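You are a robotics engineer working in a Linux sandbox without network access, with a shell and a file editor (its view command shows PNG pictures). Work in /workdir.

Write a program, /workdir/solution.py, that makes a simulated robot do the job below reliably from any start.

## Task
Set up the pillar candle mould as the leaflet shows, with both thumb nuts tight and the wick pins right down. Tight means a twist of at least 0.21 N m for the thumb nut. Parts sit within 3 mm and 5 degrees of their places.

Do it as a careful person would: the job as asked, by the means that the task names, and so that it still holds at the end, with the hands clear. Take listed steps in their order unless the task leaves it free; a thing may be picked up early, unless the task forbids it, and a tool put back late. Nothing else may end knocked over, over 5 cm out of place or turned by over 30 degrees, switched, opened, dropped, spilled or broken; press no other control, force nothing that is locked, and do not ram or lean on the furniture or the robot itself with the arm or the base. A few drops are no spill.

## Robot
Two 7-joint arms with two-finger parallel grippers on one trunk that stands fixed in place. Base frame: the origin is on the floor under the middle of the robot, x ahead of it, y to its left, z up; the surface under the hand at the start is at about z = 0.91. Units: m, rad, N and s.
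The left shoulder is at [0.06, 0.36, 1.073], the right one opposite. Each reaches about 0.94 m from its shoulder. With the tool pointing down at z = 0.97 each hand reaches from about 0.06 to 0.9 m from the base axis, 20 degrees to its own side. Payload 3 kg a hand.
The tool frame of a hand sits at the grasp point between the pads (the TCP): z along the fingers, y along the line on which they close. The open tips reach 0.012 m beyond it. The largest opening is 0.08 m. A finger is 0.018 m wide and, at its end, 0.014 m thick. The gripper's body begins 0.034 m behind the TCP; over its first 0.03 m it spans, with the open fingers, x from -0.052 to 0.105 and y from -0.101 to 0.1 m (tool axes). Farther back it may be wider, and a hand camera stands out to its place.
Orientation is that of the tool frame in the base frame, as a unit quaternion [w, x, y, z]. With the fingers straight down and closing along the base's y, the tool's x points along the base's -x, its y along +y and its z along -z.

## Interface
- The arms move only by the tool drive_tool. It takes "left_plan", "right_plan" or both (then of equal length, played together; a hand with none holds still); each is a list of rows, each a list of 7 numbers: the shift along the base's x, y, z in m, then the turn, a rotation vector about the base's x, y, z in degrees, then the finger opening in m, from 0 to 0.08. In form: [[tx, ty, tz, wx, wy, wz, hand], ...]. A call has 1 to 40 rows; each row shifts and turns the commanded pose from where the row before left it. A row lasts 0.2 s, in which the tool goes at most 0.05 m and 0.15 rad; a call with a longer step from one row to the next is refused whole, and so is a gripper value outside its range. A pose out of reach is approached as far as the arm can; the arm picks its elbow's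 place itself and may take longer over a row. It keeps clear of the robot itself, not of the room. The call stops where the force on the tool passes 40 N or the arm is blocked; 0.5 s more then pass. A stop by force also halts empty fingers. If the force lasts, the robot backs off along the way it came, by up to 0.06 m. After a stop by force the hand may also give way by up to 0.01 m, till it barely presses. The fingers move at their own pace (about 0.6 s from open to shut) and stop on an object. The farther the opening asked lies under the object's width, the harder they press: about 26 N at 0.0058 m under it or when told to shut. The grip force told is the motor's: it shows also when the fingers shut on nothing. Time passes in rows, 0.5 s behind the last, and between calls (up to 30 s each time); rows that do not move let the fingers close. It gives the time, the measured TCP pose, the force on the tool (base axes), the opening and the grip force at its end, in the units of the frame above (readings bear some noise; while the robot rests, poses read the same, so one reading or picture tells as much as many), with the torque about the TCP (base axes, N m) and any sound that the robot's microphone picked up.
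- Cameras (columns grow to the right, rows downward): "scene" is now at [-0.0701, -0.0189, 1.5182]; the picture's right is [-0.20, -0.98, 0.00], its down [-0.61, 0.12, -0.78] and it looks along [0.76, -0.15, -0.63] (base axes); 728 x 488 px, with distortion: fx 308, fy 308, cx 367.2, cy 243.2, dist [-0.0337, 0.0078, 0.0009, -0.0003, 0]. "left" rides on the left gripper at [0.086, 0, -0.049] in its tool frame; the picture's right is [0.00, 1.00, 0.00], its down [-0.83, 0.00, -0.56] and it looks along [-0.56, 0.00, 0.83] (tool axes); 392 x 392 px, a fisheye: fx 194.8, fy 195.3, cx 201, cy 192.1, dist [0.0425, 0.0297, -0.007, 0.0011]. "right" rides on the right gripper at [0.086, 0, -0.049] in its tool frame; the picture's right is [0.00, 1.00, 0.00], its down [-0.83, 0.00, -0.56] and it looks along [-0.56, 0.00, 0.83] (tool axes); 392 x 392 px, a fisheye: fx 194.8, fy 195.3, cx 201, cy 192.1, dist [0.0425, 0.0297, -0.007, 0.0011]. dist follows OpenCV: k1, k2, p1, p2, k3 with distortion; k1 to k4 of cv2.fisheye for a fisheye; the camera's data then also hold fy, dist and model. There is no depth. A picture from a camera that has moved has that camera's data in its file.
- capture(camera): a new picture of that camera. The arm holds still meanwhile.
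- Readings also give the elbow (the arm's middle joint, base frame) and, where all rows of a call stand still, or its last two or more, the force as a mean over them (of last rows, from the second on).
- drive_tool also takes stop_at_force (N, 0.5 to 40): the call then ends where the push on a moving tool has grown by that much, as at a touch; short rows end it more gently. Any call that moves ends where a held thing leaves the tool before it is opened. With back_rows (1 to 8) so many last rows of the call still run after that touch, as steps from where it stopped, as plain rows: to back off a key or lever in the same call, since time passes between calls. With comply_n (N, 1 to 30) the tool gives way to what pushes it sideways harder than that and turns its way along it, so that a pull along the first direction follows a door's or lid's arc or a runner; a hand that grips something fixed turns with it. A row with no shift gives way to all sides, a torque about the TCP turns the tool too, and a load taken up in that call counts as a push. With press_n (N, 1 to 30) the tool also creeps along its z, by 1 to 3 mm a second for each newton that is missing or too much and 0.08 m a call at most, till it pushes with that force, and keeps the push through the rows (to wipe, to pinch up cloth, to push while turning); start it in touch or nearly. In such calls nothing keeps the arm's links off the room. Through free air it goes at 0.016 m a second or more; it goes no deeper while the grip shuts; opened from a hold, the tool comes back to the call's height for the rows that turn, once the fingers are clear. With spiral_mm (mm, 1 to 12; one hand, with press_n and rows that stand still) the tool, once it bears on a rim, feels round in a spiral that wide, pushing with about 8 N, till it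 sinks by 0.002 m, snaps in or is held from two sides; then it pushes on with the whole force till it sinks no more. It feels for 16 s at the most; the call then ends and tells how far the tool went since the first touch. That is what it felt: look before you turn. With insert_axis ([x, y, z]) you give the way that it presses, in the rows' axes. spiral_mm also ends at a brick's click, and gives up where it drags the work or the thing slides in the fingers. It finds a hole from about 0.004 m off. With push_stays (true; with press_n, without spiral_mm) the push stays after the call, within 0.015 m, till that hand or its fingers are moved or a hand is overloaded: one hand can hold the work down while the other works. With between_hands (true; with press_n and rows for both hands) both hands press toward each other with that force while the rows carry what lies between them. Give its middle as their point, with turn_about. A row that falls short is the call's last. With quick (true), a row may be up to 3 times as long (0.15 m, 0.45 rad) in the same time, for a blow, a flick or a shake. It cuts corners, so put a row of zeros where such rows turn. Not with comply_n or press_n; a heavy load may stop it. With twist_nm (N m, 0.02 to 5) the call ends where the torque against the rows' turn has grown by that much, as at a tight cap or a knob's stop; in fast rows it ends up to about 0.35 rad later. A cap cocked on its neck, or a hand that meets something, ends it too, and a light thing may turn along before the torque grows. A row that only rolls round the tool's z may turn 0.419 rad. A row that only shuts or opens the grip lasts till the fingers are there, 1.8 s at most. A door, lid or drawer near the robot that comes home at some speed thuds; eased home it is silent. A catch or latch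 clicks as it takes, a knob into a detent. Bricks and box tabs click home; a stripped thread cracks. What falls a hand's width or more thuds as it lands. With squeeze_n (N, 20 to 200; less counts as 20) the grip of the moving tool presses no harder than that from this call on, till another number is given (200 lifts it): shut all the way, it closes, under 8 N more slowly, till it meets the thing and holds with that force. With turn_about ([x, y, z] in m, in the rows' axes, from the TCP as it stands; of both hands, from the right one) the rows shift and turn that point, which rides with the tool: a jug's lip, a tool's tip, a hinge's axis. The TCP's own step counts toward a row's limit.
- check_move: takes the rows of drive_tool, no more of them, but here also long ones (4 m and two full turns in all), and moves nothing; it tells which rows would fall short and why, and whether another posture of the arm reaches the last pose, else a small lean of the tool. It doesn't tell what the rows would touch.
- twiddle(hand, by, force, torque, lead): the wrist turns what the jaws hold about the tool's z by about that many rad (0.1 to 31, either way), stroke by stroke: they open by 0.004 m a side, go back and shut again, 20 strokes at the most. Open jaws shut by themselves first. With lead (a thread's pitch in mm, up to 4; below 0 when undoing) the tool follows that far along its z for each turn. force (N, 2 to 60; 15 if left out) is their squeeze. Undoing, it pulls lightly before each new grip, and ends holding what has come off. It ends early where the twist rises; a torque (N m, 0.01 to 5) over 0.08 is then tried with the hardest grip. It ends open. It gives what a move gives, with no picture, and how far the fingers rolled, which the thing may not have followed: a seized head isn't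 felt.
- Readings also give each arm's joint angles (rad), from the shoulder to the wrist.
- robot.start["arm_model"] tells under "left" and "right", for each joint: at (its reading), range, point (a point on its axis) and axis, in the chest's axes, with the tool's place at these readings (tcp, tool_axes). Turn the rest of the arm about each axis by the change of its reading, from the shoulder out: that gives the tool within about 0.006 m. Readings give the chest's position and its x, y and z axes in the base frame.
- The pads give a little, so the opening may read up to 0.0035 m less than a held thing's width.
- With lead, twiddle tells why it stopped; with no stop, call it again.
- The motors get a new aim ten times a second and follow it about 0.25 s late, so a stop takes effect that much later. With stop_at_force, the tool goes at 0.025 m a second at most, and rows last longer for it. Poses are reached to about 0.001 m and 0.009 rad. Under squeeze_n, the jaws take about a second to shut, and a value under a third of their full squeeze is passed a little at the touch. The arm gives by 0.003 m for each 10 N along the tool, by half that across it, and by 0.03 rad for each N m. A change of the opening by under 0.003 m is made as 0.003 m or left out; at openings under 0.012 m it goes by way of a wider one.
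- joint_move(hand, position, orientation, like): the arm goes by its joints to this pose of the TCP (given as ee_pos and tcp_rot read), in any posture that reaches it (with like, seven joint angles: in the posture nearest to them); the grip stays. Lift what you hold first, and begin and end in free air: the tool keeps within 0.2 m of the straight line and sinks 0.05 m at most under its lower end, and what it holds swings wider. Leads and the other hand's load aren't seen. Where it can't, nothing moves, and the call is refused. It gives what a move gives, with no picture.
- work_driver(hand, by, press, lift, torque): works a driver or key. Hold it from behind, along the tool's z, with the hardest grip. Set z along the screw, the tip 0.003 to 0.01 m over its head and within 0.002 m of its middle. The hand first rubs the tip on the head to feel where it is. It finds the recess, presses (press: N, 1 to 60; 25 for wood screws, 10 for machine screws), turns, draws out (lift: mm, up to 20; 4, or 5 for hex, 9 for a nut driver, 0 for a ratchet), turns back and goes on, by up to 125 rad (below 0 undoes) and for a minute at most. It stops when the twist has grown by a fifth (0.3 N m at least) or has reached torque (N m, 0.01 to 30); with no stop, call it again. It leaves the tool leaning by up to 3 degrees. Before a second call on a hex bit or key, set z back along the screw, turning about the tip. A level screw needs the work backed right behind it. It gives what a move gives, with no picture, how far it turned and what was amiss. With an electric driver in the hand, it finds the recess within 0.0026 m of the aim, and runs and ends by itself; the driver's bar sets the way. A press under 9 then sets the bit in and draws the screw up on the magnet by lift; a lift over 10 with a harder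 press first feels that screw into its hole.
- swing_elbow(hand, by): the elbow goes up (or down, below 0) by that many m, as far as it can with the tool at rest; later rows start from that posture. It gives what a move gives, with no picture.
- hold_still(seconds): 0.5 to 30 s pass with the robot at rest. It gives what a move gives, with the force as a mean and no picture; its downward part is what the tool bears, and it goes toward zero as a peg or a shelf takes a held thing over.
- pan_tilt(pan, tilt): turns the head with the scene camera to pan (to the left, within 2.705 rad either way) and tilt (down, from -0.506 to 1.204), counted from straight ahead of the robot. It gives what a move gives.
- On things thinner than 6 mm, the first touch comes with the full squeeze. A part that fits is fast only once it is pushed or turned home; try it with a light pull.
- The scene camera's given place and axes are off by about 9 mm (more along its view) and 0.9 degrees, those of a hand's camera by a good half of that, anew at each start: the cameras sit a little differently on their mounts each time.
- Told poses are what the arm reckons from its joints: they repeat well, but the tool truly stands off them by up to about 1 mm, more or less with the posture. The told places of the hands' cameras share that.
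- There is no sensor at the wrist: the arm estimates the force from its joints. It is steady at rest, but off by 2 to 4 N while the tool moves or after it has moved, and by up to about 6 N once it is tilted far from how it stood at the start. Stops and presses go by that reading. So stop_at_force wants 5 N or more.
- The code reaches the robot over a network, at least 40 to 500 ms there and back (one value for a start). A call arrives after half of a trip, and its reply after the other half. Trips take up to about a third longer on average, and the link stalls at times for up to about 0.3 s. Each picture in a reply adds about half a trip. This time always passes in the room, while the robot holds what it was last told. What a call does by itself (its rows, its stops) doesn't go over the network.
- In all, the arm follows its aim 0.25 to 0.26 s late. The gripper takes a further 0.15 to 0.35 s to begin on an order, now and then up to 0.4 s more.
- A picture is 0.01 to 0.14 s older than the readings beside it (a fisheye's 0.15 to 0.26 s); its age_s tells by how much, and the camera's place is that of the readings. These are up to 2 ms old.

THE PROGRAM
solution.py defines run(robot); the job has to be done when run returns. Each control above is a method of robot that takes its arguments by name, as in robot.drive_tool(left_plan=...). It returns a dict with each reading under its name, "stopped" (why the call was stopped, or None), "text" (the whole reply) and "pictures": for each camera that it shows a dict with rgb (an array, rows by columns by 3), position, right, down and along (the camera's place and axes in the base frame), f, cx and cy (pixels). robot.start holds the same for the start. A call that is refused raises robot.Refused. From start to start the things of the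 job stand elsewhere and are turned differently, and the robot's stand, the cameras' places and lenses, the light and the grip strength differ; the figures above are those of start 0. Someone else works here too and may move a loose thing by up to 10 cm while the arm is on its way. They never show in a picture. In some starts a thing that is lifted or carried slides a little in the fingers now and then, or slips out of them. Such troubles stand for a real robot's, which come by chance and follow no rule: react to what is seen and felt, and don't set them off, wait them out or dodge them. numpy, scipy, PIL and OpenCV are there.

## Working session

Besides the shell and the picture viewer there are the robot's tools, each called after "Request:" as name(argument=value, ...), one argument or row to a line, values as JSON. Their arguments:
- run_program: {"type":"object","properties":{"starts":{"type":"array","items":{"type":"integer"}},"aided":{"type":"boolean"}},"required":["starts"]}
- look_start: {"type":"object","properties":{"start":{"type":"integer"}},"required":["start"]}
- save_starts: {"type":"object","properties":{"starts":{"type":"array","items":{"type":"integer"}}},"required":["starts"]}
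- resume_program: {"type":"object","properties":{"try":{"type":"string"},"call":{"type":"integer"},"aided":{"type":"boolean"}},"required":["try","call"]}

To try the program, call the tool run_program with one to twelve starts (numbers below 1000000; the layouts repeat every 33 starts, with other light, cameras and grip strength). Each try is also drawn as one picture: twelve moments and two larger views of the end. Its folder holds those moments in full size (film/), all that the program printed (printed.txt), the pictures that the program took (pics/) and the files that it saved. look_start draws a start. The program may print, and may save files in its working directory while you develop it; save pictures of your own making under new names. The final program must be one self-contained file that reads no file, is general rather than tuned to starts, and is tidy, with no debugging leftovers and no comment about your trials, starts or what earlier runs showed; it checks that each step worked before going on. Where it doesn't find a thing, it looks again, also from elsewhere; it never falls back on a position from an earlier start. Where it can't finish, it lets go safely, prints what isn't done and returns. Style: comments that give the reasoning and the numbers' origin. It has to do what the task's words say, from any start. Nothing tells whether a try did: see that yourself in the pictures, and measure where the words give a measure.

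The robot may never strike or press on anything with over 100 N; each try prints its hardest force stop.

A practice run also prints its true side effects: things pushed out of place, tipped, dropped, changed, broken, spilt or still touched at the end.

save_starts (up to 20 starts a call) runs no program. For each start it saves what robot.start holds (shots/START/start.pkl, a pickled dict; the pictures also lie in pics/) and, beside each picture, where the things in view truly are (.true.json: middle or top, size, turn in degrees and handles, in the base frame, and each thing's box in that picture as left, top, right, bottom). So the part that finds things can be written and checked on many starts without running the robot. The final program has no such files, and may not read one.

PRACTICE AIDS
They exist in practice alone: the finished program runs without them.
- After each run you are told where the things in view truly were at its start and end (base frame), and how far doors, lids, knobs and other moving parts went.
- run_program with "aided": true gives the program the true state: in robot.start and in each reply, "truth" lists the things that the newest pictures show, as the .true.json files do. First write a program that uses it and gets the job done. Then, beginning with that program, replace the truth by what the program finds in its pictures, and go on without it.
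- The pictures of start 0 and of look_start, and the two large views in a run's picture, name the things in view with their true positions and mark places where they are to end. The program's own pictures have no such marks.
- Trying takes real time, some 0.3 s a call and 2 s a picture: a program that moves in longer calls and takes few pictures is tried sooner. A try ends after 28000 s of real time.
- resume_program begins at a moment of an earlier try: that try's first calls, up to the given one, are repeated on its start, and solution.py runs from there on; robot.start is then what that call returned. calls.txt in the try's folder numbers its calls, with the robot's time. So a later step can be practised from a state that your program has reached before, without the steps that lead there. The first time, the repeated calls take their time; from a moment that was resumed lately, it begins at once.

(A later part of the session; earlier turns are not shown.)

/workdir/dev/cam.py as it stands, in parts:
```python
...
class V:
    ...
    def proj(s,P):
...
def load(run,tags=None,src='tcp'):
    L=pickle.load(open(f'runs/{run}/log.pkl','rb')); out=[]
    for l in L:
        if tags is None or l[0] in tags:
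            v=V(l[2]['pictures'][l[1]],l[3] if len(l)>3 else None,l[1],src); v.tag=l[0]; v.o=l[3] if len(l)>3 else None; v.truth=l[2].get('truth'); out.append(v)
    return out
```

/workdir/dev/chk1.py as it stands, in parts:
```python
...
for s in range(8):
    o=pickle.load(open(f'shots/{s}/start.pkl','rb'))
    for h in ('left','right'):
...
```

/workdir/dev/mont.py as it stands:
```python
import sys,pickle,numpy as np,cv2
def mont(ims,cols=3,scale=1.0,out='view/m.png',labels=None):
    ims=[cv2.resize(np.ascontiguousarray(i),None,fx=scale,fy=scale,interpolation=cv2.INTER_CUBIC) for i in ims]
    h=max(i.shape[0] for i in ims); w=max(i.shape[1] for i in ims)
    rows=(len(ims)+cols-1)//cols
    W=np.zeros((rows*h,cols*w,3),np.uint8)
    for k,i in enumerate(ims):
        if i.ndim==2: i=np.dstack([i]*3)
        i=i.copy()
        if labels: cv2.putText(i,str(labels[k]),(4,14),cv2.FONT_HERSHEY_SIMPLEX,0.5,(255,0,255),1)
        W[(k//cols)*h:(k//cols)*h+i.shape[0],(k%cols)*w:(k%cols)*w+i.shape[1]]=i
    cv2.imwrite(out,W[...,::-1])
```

Request:
run_program(
  starts=[4,7,8,13,24,25],
  aided=true,
)

```text
start 4: the program ran to its end; ended at 51 s after 27 calls; force stops 0; side effects: none; picture: runs/020_start4/film.png
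truly, at the start (base frame, m): mould plate middle [0.702, -0.189, 0.978], turned 121.0 degrees; red silicone cone middle [0.666, 0.046, 0.922], turned 126.0 degrees; narrow mould tube middle [0.849, 0.094, 0.95], turned 164.0 degrees; yellow silicone cone middle [0.751, 0.056, 0.922], turned 142.0 degrees; medium mould tube middle [0.536, 0.169, 0.95], turned -44.0 degrees; blue silicone cone middle [0.528, 0.004, 0.922], turned 159.0 degrees; wide mould tube middle [0.668, 0.133, 0.95], turned -170.0 degrees; clamp bar middle [0.52, -0.219, 0.916], turned -87.0 degrees; wick pin middle [0.629, -0.361, 0.977], turned 0.0 degrees; wick pin middle [0.629, -0.411, 0.977], turned 0.0 degrees; wick pin middle [0.63, -0.453, 0.977], turned 0.0 degrees; thumb nut middle [0.566, -0.417, 0.917], turned 4.0 degrees; thumb nut middle [0.554, -0.506, 0.917], turned 163.0 degrees; pin holder middle [0.629, -0.409, 0.932], turned -90.0 degrees; leaflet middle [0.922, -0.229, 1.043], turned -88.0 degrees
truly, at the end (base frame, m): mould plate middle [0.702, -0.189, 0.978], turned 121.0 degrees; red silicone cone middle [0.666, 0.046, 0.922], turned 126.0 degrees; narrow mould tube middle [0.849, 0.094, 0.95], turned 164.0 degrees; yellow silicone cone middle [0.751, 0.056, 0.922], turned 142.0 degrees; medium mould tube middle [0.536, 0.169, 0.95], turned -44.0 degrees; blue silicone cone middle [0.528, 0.004, 0.922], turned 159.0 degrees; wide mould tube middle [0.668, 0.133, 0.95], turned -170.0 degrees; clamp bar middle [0.52, -0.219, 0.916], turned -87.0 degrees; wick pin middle [0.629, -0.361, 0.977], turned 0.0 degrees; wick pin middle [0.629, -0.411, 0.977], turned 0.0 degrees; wick pin middle [0.63, -0.453, 0.977], turned 0.0 degrees; thumb nut middle [0.566, -0.417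, 0.917], turned 4.0 degrees; thumb nut middle [0.554, -0.506, 0.917], turned 163.0 degrees; leaflet middle [0.922, -0.229, 1.043], turned -88.0 degrees; pin holder middle [0.629, -0.409, 0.932], turned -90.0 degrees

start 7: the program ran to its end; ended at 48 s after 27 calls; force stops 0; side effects: none; picture: runs/020_start7/film.png
truly, at the start (base frame, m): mould plate middle [0.634, -0.15, 0.978], turned 84.0 degrees; red silicone cone middle [0.766, -0.094, 0.922], turned -138.0 degrees; narrow mould tube middle [0.776, 0.006, 0.95], turned 143.0 degrees; yellow silicone cone middle [0.932, 0.071, 0.922], turned -50.0 degrees; medium mould tube middle [0.669, 0.048, 0.95], turned 70.0 degrees; blue silicone cone middle [0.567, 0.048, 0.922], turned -9.0 degrees; wide mould tube middle [0.703, 0.141, 0.95], turned -176.0 degrees; clamp bar middle [0.514, -0.202, 0.916], turned -90.0 degrees; wick pin middle [0.775, -0.296, 0.977], turned -23.0 degrees; wick pin middle [0.755, -0.342, 0.977], turned -23.0 degrees; wick pin middle [0.738, -0.38, 0.977], turned -23.0 degrees; thumb nut middle [0.603, -0.317, 0.917], turned 141.0 degrees; thumb nut middle [0.654, -0.513, 0.917], turned 147.0 degrees; pin holder middle [0.756, -0.34, 0.932], turned -113.0 degrees
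truly, at the end (base frame, m): mould plate middle [0.634, -0.15, 0.978], turned 84.0 degrees; red silicone cone middle [0.766, -0.094, 0.922], turned -138.0 degrees; narrow mould tube middle [0.776, 0.006, 0.95], turned 143.0 degrees; yellow silicone cone middle [0.932, 0.071, 0.922], turned -50.0 degrees; medium mould tube middle [0.669, 0.048, 0.95], turned 70.0 degrees; blue silicone cone middle [0.567, 0.048, 0.922], turned -9.0 degrees; wide mould tube middle [0.703, 0.141, 0.95], turned -176.0 degrees; clamp bar middle [0.514, -0.202, 0.916], turned -90.0 degrees; wick pin middle [0.775, -0.296, 0.977], turned -23.0 degrees; wick pin middle [0.755, -0.342, 0.977], turned -23.0 degrees; wick pin middle [0.738, -0.38, 0.977], turned -23.0 degrees; thumb nut middle [0.603, -0.317, 0.917], turned 141.0 degrees; thumb nut middle [0.654, -0.513, 0.917], turned 147.0 degrees; pin holder middle [0.756, -0.34, 0.932], turned -113.0 degrees; leaflet middle [0.948, -0.208, 1.043], turned -91.0 degrees

start 8: the program ran to its end; ended at 45 s after 27 calls; force stops 0; side effects: none; picture: runs/020_start8/film.png
truly, at the start (base frame, m): mould plate middle [0.699, -0.174, 0.978], turned 136.0 degrees; red silicone cone middle [0.633, 0.086, 0.922], turned -154.0 degrees; narrow mould tube middle [0.74, 0.0, 0.95], turned 98.0 degrees; yellow silicone cone middle [0.744, 0.115, 0.922], turned 45.0 degrees; medium mould tube middle [0.946, 0.124, 0.95], turned 165.0 degrees; blue silicone cone middle [0.657, -0.01, 0.922], turned -5.0 degrees; wide mould tube middle [0.543, 0.088, 0.95], turned 33.0 degrees; clamp bar middle [0.535, -0.155, 0.916], turned -85.0 degrees; wick pin middle [0.755, -0.36, 0.977], turned -32.0 degrees; wick pin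 middle [0.729, -0.402, 0.977], turned -31.0 degrees; wick pin middle [0.707, -0.439, 0.977], turned -31.0 degrees; thumb nut middle [0.6, -0.353, 0.917], turned 22.0 degrees; thumb nut middle [0.531, -0.432, 0.917], turned -96.0 degrees; pin holder middle [0.73, -0.401, 0.932], turned -121.0 degrees
truly, at the end (base frame, m): mould plate middle [0.699, -0.174, 0.978], turned 136.0 degrees; red silicone cone middle [0.633, 0.086, 0.922], turned -154.0 degrees; narrow mould tube middle [0.74, 0.0, 0.95], turned 98.0 degrees; yellow silicone cone middle [0.744, 0.115, 0.922], turned 45.0 degrees; medium mould tube middle [0.946, 0.124, 0.95], turned 165.0 degrees; blue silicone cone middle [0.657, -0.01, 0.922], turned -5.0 degrees; wide mould tube middle [0.543, 0.088, 0.95], turned 33.0 degrees; clamp bar middle [0.535, -0.155, 0.916], turned -85.0 degrees; wick pin middle [0.755, -0.36, 0.977], turned -32.0 degrees; wick pin middle [0.729, -0.402, 0.977], turned -31.0 degrees; wick pin middle [0.707, -0.439, 0.977], turned -31.0 degrees; thumb nut middle [0.6, -0.353, 0.917], turned 22.0 degrees; thumb nut middle [0.531, -0.432, 0.917], turned -96.0 degrees; leaflet middle [0.948, -0.18, 1.043], turned -93.0 degrees; pin holder middle [0.73, -0.401, 0.932], turned -121.0 degrees

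start 13: the program ran to its end; ended at 44 s after 27 calls; force stops 0; side effects: none; picture: runs/020_start13/film.png
truly, at the start (base frame, m): mould plate middle [0.649, -0.147, 0.978], turned -92.0 degrees; red silicone cone middle [0.763, -0.065, 0.922], turned 171.0 degrees; narrow mould tube middle [0.746, -0.227, 0.95], turned -138.0 degrees; yellow silicone cone middle [0.742, 0.135, 0.922], turned -57.0 degrees; medium mould tube middle [0.513, 0.101, 0.95], turned -140.0 degrees; blue silicone cone middle [0.545, 0.013, 0.922], turned -1.0 degrees; wide mould tube middle [0.655, 0.133, 0.95], turned 95.0 degrees; clamp bar middle [0.536, -0.154, 0.916], turned -80.0 degrees; wick pin middle [0.736, -0.352, 0.977], turned 7.0 degrees; wick pin middle [0.742, -0.402, 0.977], turned 7.0 degrees; wick pin middle [0.747, -0.444, 0.977], turned 7.0 degrees; thumb nut middle [0.565, -0.311, 0.917], turned -153.0 degrees; thumb nut middle [0.542, -0.513, 0.917], turned 91.0 degrees; pin holder middle [0.741, -0.4, 0.932], turned -83.0 degrees; leaflet middle [0.962, -0.098, 1.043], turned -87.0 degrees
truly, at the end (base frame, m): mould plate middle [0.649, -0.147, 0.978], turned -92.0 degrees; red silicone cone middle [0.763, -0.065, 0.922], turned 171.0 degrees; narrow mould tube middle [0.746, -0.227, 0.95], turned -138.0 degrees; yellow silicone cone middle [0.742, 0.135, 0.922], turned -57.0 degrees; medium mould tube middle [0.513, 0.101, 0.95], turned -140.0 degrees; blue silicone cone middle [0.545, 0.013, 0.922], turned -1.0 degrees; wide mould tube middle [0.655, 0.133, 0.95], turned 95.0 degrees; clamp bar middle [0.536, -0.154, 0.916], turned -80.0 degrees; wick pin middle [0.736, -0.352, 0.977], turned 7.0 degrees; wick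 pin middle [0.742, -0.402, 0.977], turned 7.0 degrees; wick pin middle [0.747, -0.444, 0.977], turned 7.0 degrees; thumb nut middle [0.565, -0.311, 0.917], turned -153.0 degrees; thumb nut middle [0.542, -0.513, 0.917], turned 91.0 degrees; pin holder middle [0.741, -0.4, 0.932], turned -83.0 degrees; leaflet middle [0.962, -0.098, 1.043], turned -87.0 degrees

start 24: the program ran to its end; ended at 42 s after 27 calls; force stops 0; side effects: none; picture: runs/020_start24/film.png
truly, at the start (base frame, m): mould plate middle [0.774, -0.479, 0.978], turned -92.0 degrees; red silicone cone middle [0.702, -0.064, 0.922], turned 160.0 degrees; narrow mould tube middle [0.59, 0.111, 0.95], turned 16.0 degrees; yellow silicone cone middle [0.756, -0.162, 0.922], turned -135.0 degrees; medium mould tube middle [0.821, 0.104, 0.95], turned -82.0 degrees; blue silicone cone middle [0.614, 0.018, 0.922], turned 118.0 degrees; wide mould tube middle [0.678, 0.123, 0.95], turned -94.0 degrees; clamp bar middle [0.532, -0.237, 0.916], turned -93.0 degrees; wick pin middle [0.656, -0.302, 0.977], turned -28.0 degrees; wick pin middle [0.633, -0.346, 0.977], turned -28.0 degrees; wick pin middle [0.614, -0.384, 0.977], turned -28.0 degrees; thumb nut middle [0.58, -0.475, 0.917], turned -77.0 degrees; thumb nut middle [0.684, -0.574, 0.917], turned 180.0 degrees; pin holder middle [0.634, -0.345, 0.932], turned -118.0 degrees
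truly, at the end (base frame, m): mould plate middle [0.774, -0.479, 0.978], turned -92.0 degrees; red silicone cone middle [0.702, -0.064, 0.922], turned 160.0 degrees; narrow mould tube middle [0.59, 0.111, 0.95], turned 16.0 degrees; yellow silicone cone middle [0.756, -0.162, 0.922], turned -135.0 degrees; medium mould tube middle [0.821, 0.104, 0.95], turned -82.0 degrees; blue silicone cone middle [0.614, 0.018, 0.922], turned 118.0 degrees; wide mould tube middle [0.678, 0.123, 0.95], turned -94.0 degrees; clamp bar middle [0.532, -0.237, 0.916], turned -93.0 degrees; wick pin middle [0.656, -0.302, 0.977], turned -28.0 degrees; wick pin middle [0.633, -0.346, 0.977], turned -28.0 degrees; wick pin middle [0.614, -0.384, 0.977], turned -28.0 degrees; thumb nut middle [0.58, -0.475, 0.917], turned -77.0 degrees; thumb nut middle [0.684, -0.574, 0.917], turned 180.0 degrees; pin holder middle [0.634, -0.345, 0.932], turned -118.0 degrees; plug middle [1.022, -0.71, 0.926], turned -90.0 degrees; leaflet middle [0.961, -0.189, 1.043], turned -84.0 degrees

start 25: the program ran to its end; ended at 43 s after 27 calls; force stops 0; side effects: none; picture: runs/020_start25/film.png
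truly, at the start (base frame, m): mould plate middle [0.731, -0.187, 0.978], turned -31.0 degrees; red silicone cone middle [0.768, 0.05, 0.922], turned -24.0 degrees; narrow mould tube middle [0.588, 0.13, 0.95], turned -9.0 degrees; yellow silicone cone middle [0.814, -0.033, 0.922], turned -133.0 degrees; medium mould tube middle [0.829, 0.149, 0.95], turned -8.0 degrees; blue silicone cone middle [0.584, 0.036, 0.922], turned 136.0 degrees; wide mould tube middle [0.674, 0.132, 0.95], turned 68.0 degrees; clamp bar middle [0.564, -0.25, 0.916], turned -94.0 degrees; wick pin middle [0.72, -0.419, 0.977], turned 22.0 degrees; wick pin middle [0.739, -0.465, 0.977], turned 22.0 degrees; wick pin middle [0.756, -0.504, 0.977], turned 22.0 degrees; thumb nut middle [0.644, -0.334, 0.917], turned 31.0 degrees; thumb nut middle [0.649, -0.538, 0.917], turned -30.0 degrees; pin holder middle [0.739, -0.463, 0.932], turned -68.0 degrees
truly, at the end (base frame, m): mould plate middle [0.731, -0.187, 0.978], turned -31.0 degrees; red silicone cone middle [0.768, 0.05, 0.922], turned -24.0 degrees; narrow mould tube middle [0.588, 0.13, 0.95], turned -9.0 degrees; yellow silicone cone middle [0.814, -0.033, 0.922], turned -133.0 degrees; medium mould tube middle [0.829, 0.149, 0.95], turned -8.0 degrees; blue silicone cone middle [0.584, 0.036, 0.922], turned 136.0 degrees; wide mould tube middle [0.674, 0.132, 0.95], turned 68.0 degrees; clamp bar middle [0.564, -0.25, 0.916], turned -94.0 degrees; wick pin middle [0.72, -0.419, 0.977], turned 22.0 degrees; wick pin middle [0.739, -0.465, 0.977], turned 22.0 degrees; wick pin middle [0.756, -0.504, 0.977], turned 22.0 degrees; thumb nut middle [0.644, -0.334, 0.917], turned 31.0 degrees; thumb nut middle [0.649, -0.538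, 0.917], turned -30.0 degrees; leaflet middle [1.017, -0.188, 1.043], turned -95.0 degrees; pin holder middle [0.739, -0.463, 0.932], turned -68.0 degrees
```

```bash
ls /workdir/runs
```

```text
003_start0
004_start0
005_start0
006_start0
007_start11
008_start11
009_start11
010_start11
011_start11
012_start11
013_start11
014_start11
015_start11
016_start11
017_start11
018_start11
019_start11
020_start13
020_start24
020_start25
020_start4
020_start7
020_start8
```

```bash
cd /workdir && python3 - <<'E'
import sys; sys.path.insert(0,'dev')
from cam import *
from mont import mont
Vs=load('020_start8')
mont([v.rgb for v in Vs],5,0.95,'view/a.png',labels=[f"{i} {v.tag}" for i,v in enumerate(Vs)])
E
```

```text
(no output)
```

View /workdir/view/a.png

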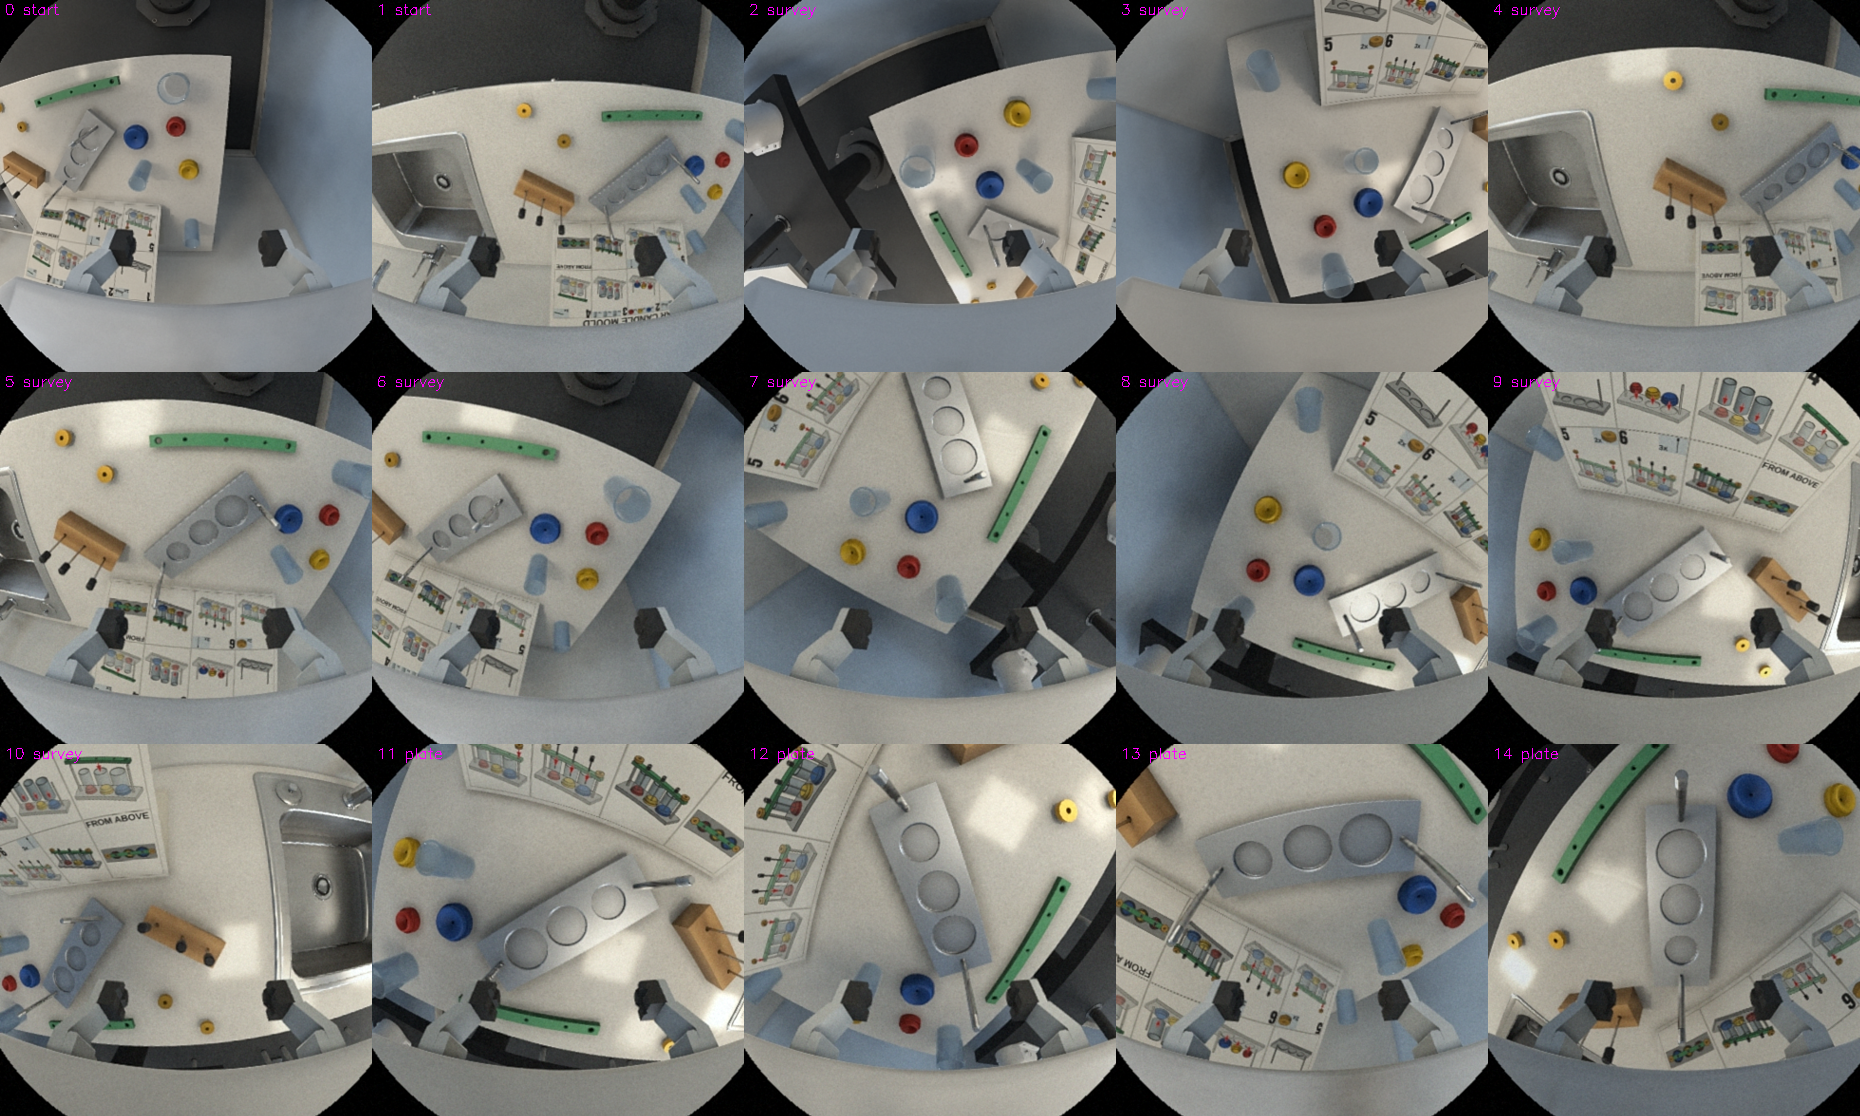

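```bash
cd /workdir && cat > dev/col.py <<'E'
import sys; sys.path.insert(0,'dev')
from cam import *
import json,glob
from collections import defaultdict
S=defaultdict(list)
def add(v,T):
    g=np.stack(np.meshgrid(np.arange(0.52,0.82,0.01),np.arange(-0.52,0.14,0.01),[0.91]),-1).reshape(-1,3)
    uv=v.proj(g); ok=(uv[:,1]<235)&(np.hypot(*(uv-196).T)<190)
    if ok.sum()<50: return
    im=cv2.GaussianBlur(v.rgb.astype(np.float32),(0,0),1.0)
    at=lambda uv: im[uv[:,1].astype(int),uv[:,0].astype(int)]
    wh=np.median(at(uv[ok]),0); S['white'].append(wh[None]/128)
    def put(k,P):
        uv=v.proj(np.array(P)); ok=(uv[:,1]<235)&(np.hypot(*(uv-196).T)<190)
        if ok.any(): S[k].append((at(uv[ok])+4)/(wh+4))
    put('counter',g[::7])
    for t in T:
        c=np.array(t['centre']); n=t['name']
        if 'size' not in t: continue
        if 'wick' in n: put(n,[c+[0,0,0.05]])
        elif 'bar' in n or 'holder' in n or 'plate' in n:
            a=np.radians(t['yaw']); c[2]=min(c[2],0.928) if 'plate' in n else c[2]; put(n,[c+s*np.array([np.cos(a),np.sin(a),0]) for s in(-0.03,0.03)])
        elif 'leaf' not in n: put(n.split()[-1] if 'tube' in n else n,[c+0.25*t['size'][0]*np.array(d) for d in((1,0,0),(-1,0,0),(0,1,0),(0,-1,0))])
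for r in glob.glob('runs/020_*'):
    for v in load(r[5:]): add(v,v.truth)
for s in range(33):
    st=pickle.load(open(f'shots/{s}/start.pkl','rb'))
    for h in('left','right'): add(V(st['pictures'][h]),json.load(open(f'shots/{s}/pics/000_{h}.true.json'))['things'])
for k,x in S.items():
    x=np.log(np.vstack(x)); f=np.stack([x[:,0]-x[:,1],x[:,2]-x[:,1],x[:,2]-x[:,0],x.mean(1)],1)
    q=np.percentile(f,[3,15,50,85,97],axis=0).round(2)
    print(f'{k:22s}{len(x):6d} R/G',q[:,0],'B/G',q[:,1],'B/R',q[:,2],'L',q[:,3])
E
python3 dev/col.py
```

```text
white                    156 R/G [-0.    0.02  0.04  0.07  0.1 ] B/G [-0.1  -0.08 -0.06 -0.04 -0.03] B/R [-0.2  -0.15 -0.1  -0.07 -0.03] L [0.03 0.11 0.21 0.34 0.41]
counter                31459 R/G [-0.33 -0.04 -0.    0.02  0.24] B/G [-0.36 -0.03 -0.    0.03  0.13] B/R [-0.63 -0.04  0.    0.07  0.27] L [-0.74 -0.31 -0.    0.13  0.23]
mould plate              261 R/G [-0.09 -0.06 -0.03 -0.02 -0.  ] B/G [0.01 0.02 0.04 0.07 0.12] B/R [0.01 0.04 0.07 0.13 0.21] L [-0.44 -0.35 -0.21  0.    0.29]
red silicone cone        497 R/G [0.44 0.9  1.   1.12 1.21] B/G [-0.15 -0.12 -0.08 -0.05 -0.01] B/R [-1.34 -1.23 -1.08 -0.96 -0.46] L [-1.49 -1.28 -1.04 -0.87 -0.55]
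yellow silicone cone     395 R/G [0.09 0.18 0.2  0.22 0.25] B/G [-1.57 -1.43 -1.25 -1.04 -0.32] B/R [-1.81 -1.65 -1.45 -1.23 -0.42] L [-1.01 -0.88 -0.66 -0.5  -0.37]
tube                    1097 R/G [-0.19 -0.18 -0.15 -0.08 -0.03] B/G [0.03 0.08 0.15 0.17 0.19] B/R [0.07 0.17 0.3  0.35 0.38] L [-0.46 -0.36 -0.28 -0.2  -0.11]
blue silicone cone       427 R/G [-0.66 -0.61 -0.53 -0.44 -0.34] B/G [0.46 0.56 0.6  0.64 0.66] B/R [0.8  0.99 1.13 1.25 1.32] L [-1.12 -1.01 -0.87 -0.74 -0.59]
clamp bar                216 R/G [-0.59 -0.56 -0.49 -0.4  -0.28] B/G [-0.3  -0.29 -0.27 -0.24 -0.14] B/R [0.1  0.16 0.22 0.28 0.31] L [-0.63 -0.57 -0.48 -0.35 -0.25]
wick pin                 110 R/G [-0.05 -0.03  0.    0.01  0.11] B/G [-0.11 -0.03  0.    0.04  0.07] B/R [-0.22 -0.05  0.    0.06  0.11] L [-1.57 -1.3  -1.03 -0.37 -0.02]
thumb nut                668 R/G [0.02 0.11 0.21 0.24 0.28] B/G [-1.04 -0.85 -0.74 -0.32 -0.1 ] B/R [-1.31 -1.09 -0.96 -0.42 -0.13] L [-0.97 -0.66 -0.48 -0.14  0.16]
pin holder               157 R/G [0.17 0.21 0.24 0.26 0.28] B/G [-0.43 -0.4  -0.37 -0.34 -0.24] B/R [-0.7  -0.66 -0.6  -0.57 -0.4 ] L [-0.63 -0.45 -0.35 -0.25 -0.15]
plug                       4 R/G [-0.01 -0.01 -0.    0.    0.  ] B/G [-0.01 -0.   -0.    0.    0.  ] B/R [-0.   -0.    0.    0.01  0.01] L [-0.2  -0.2  -0.15 -0.1  -0.09]
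```

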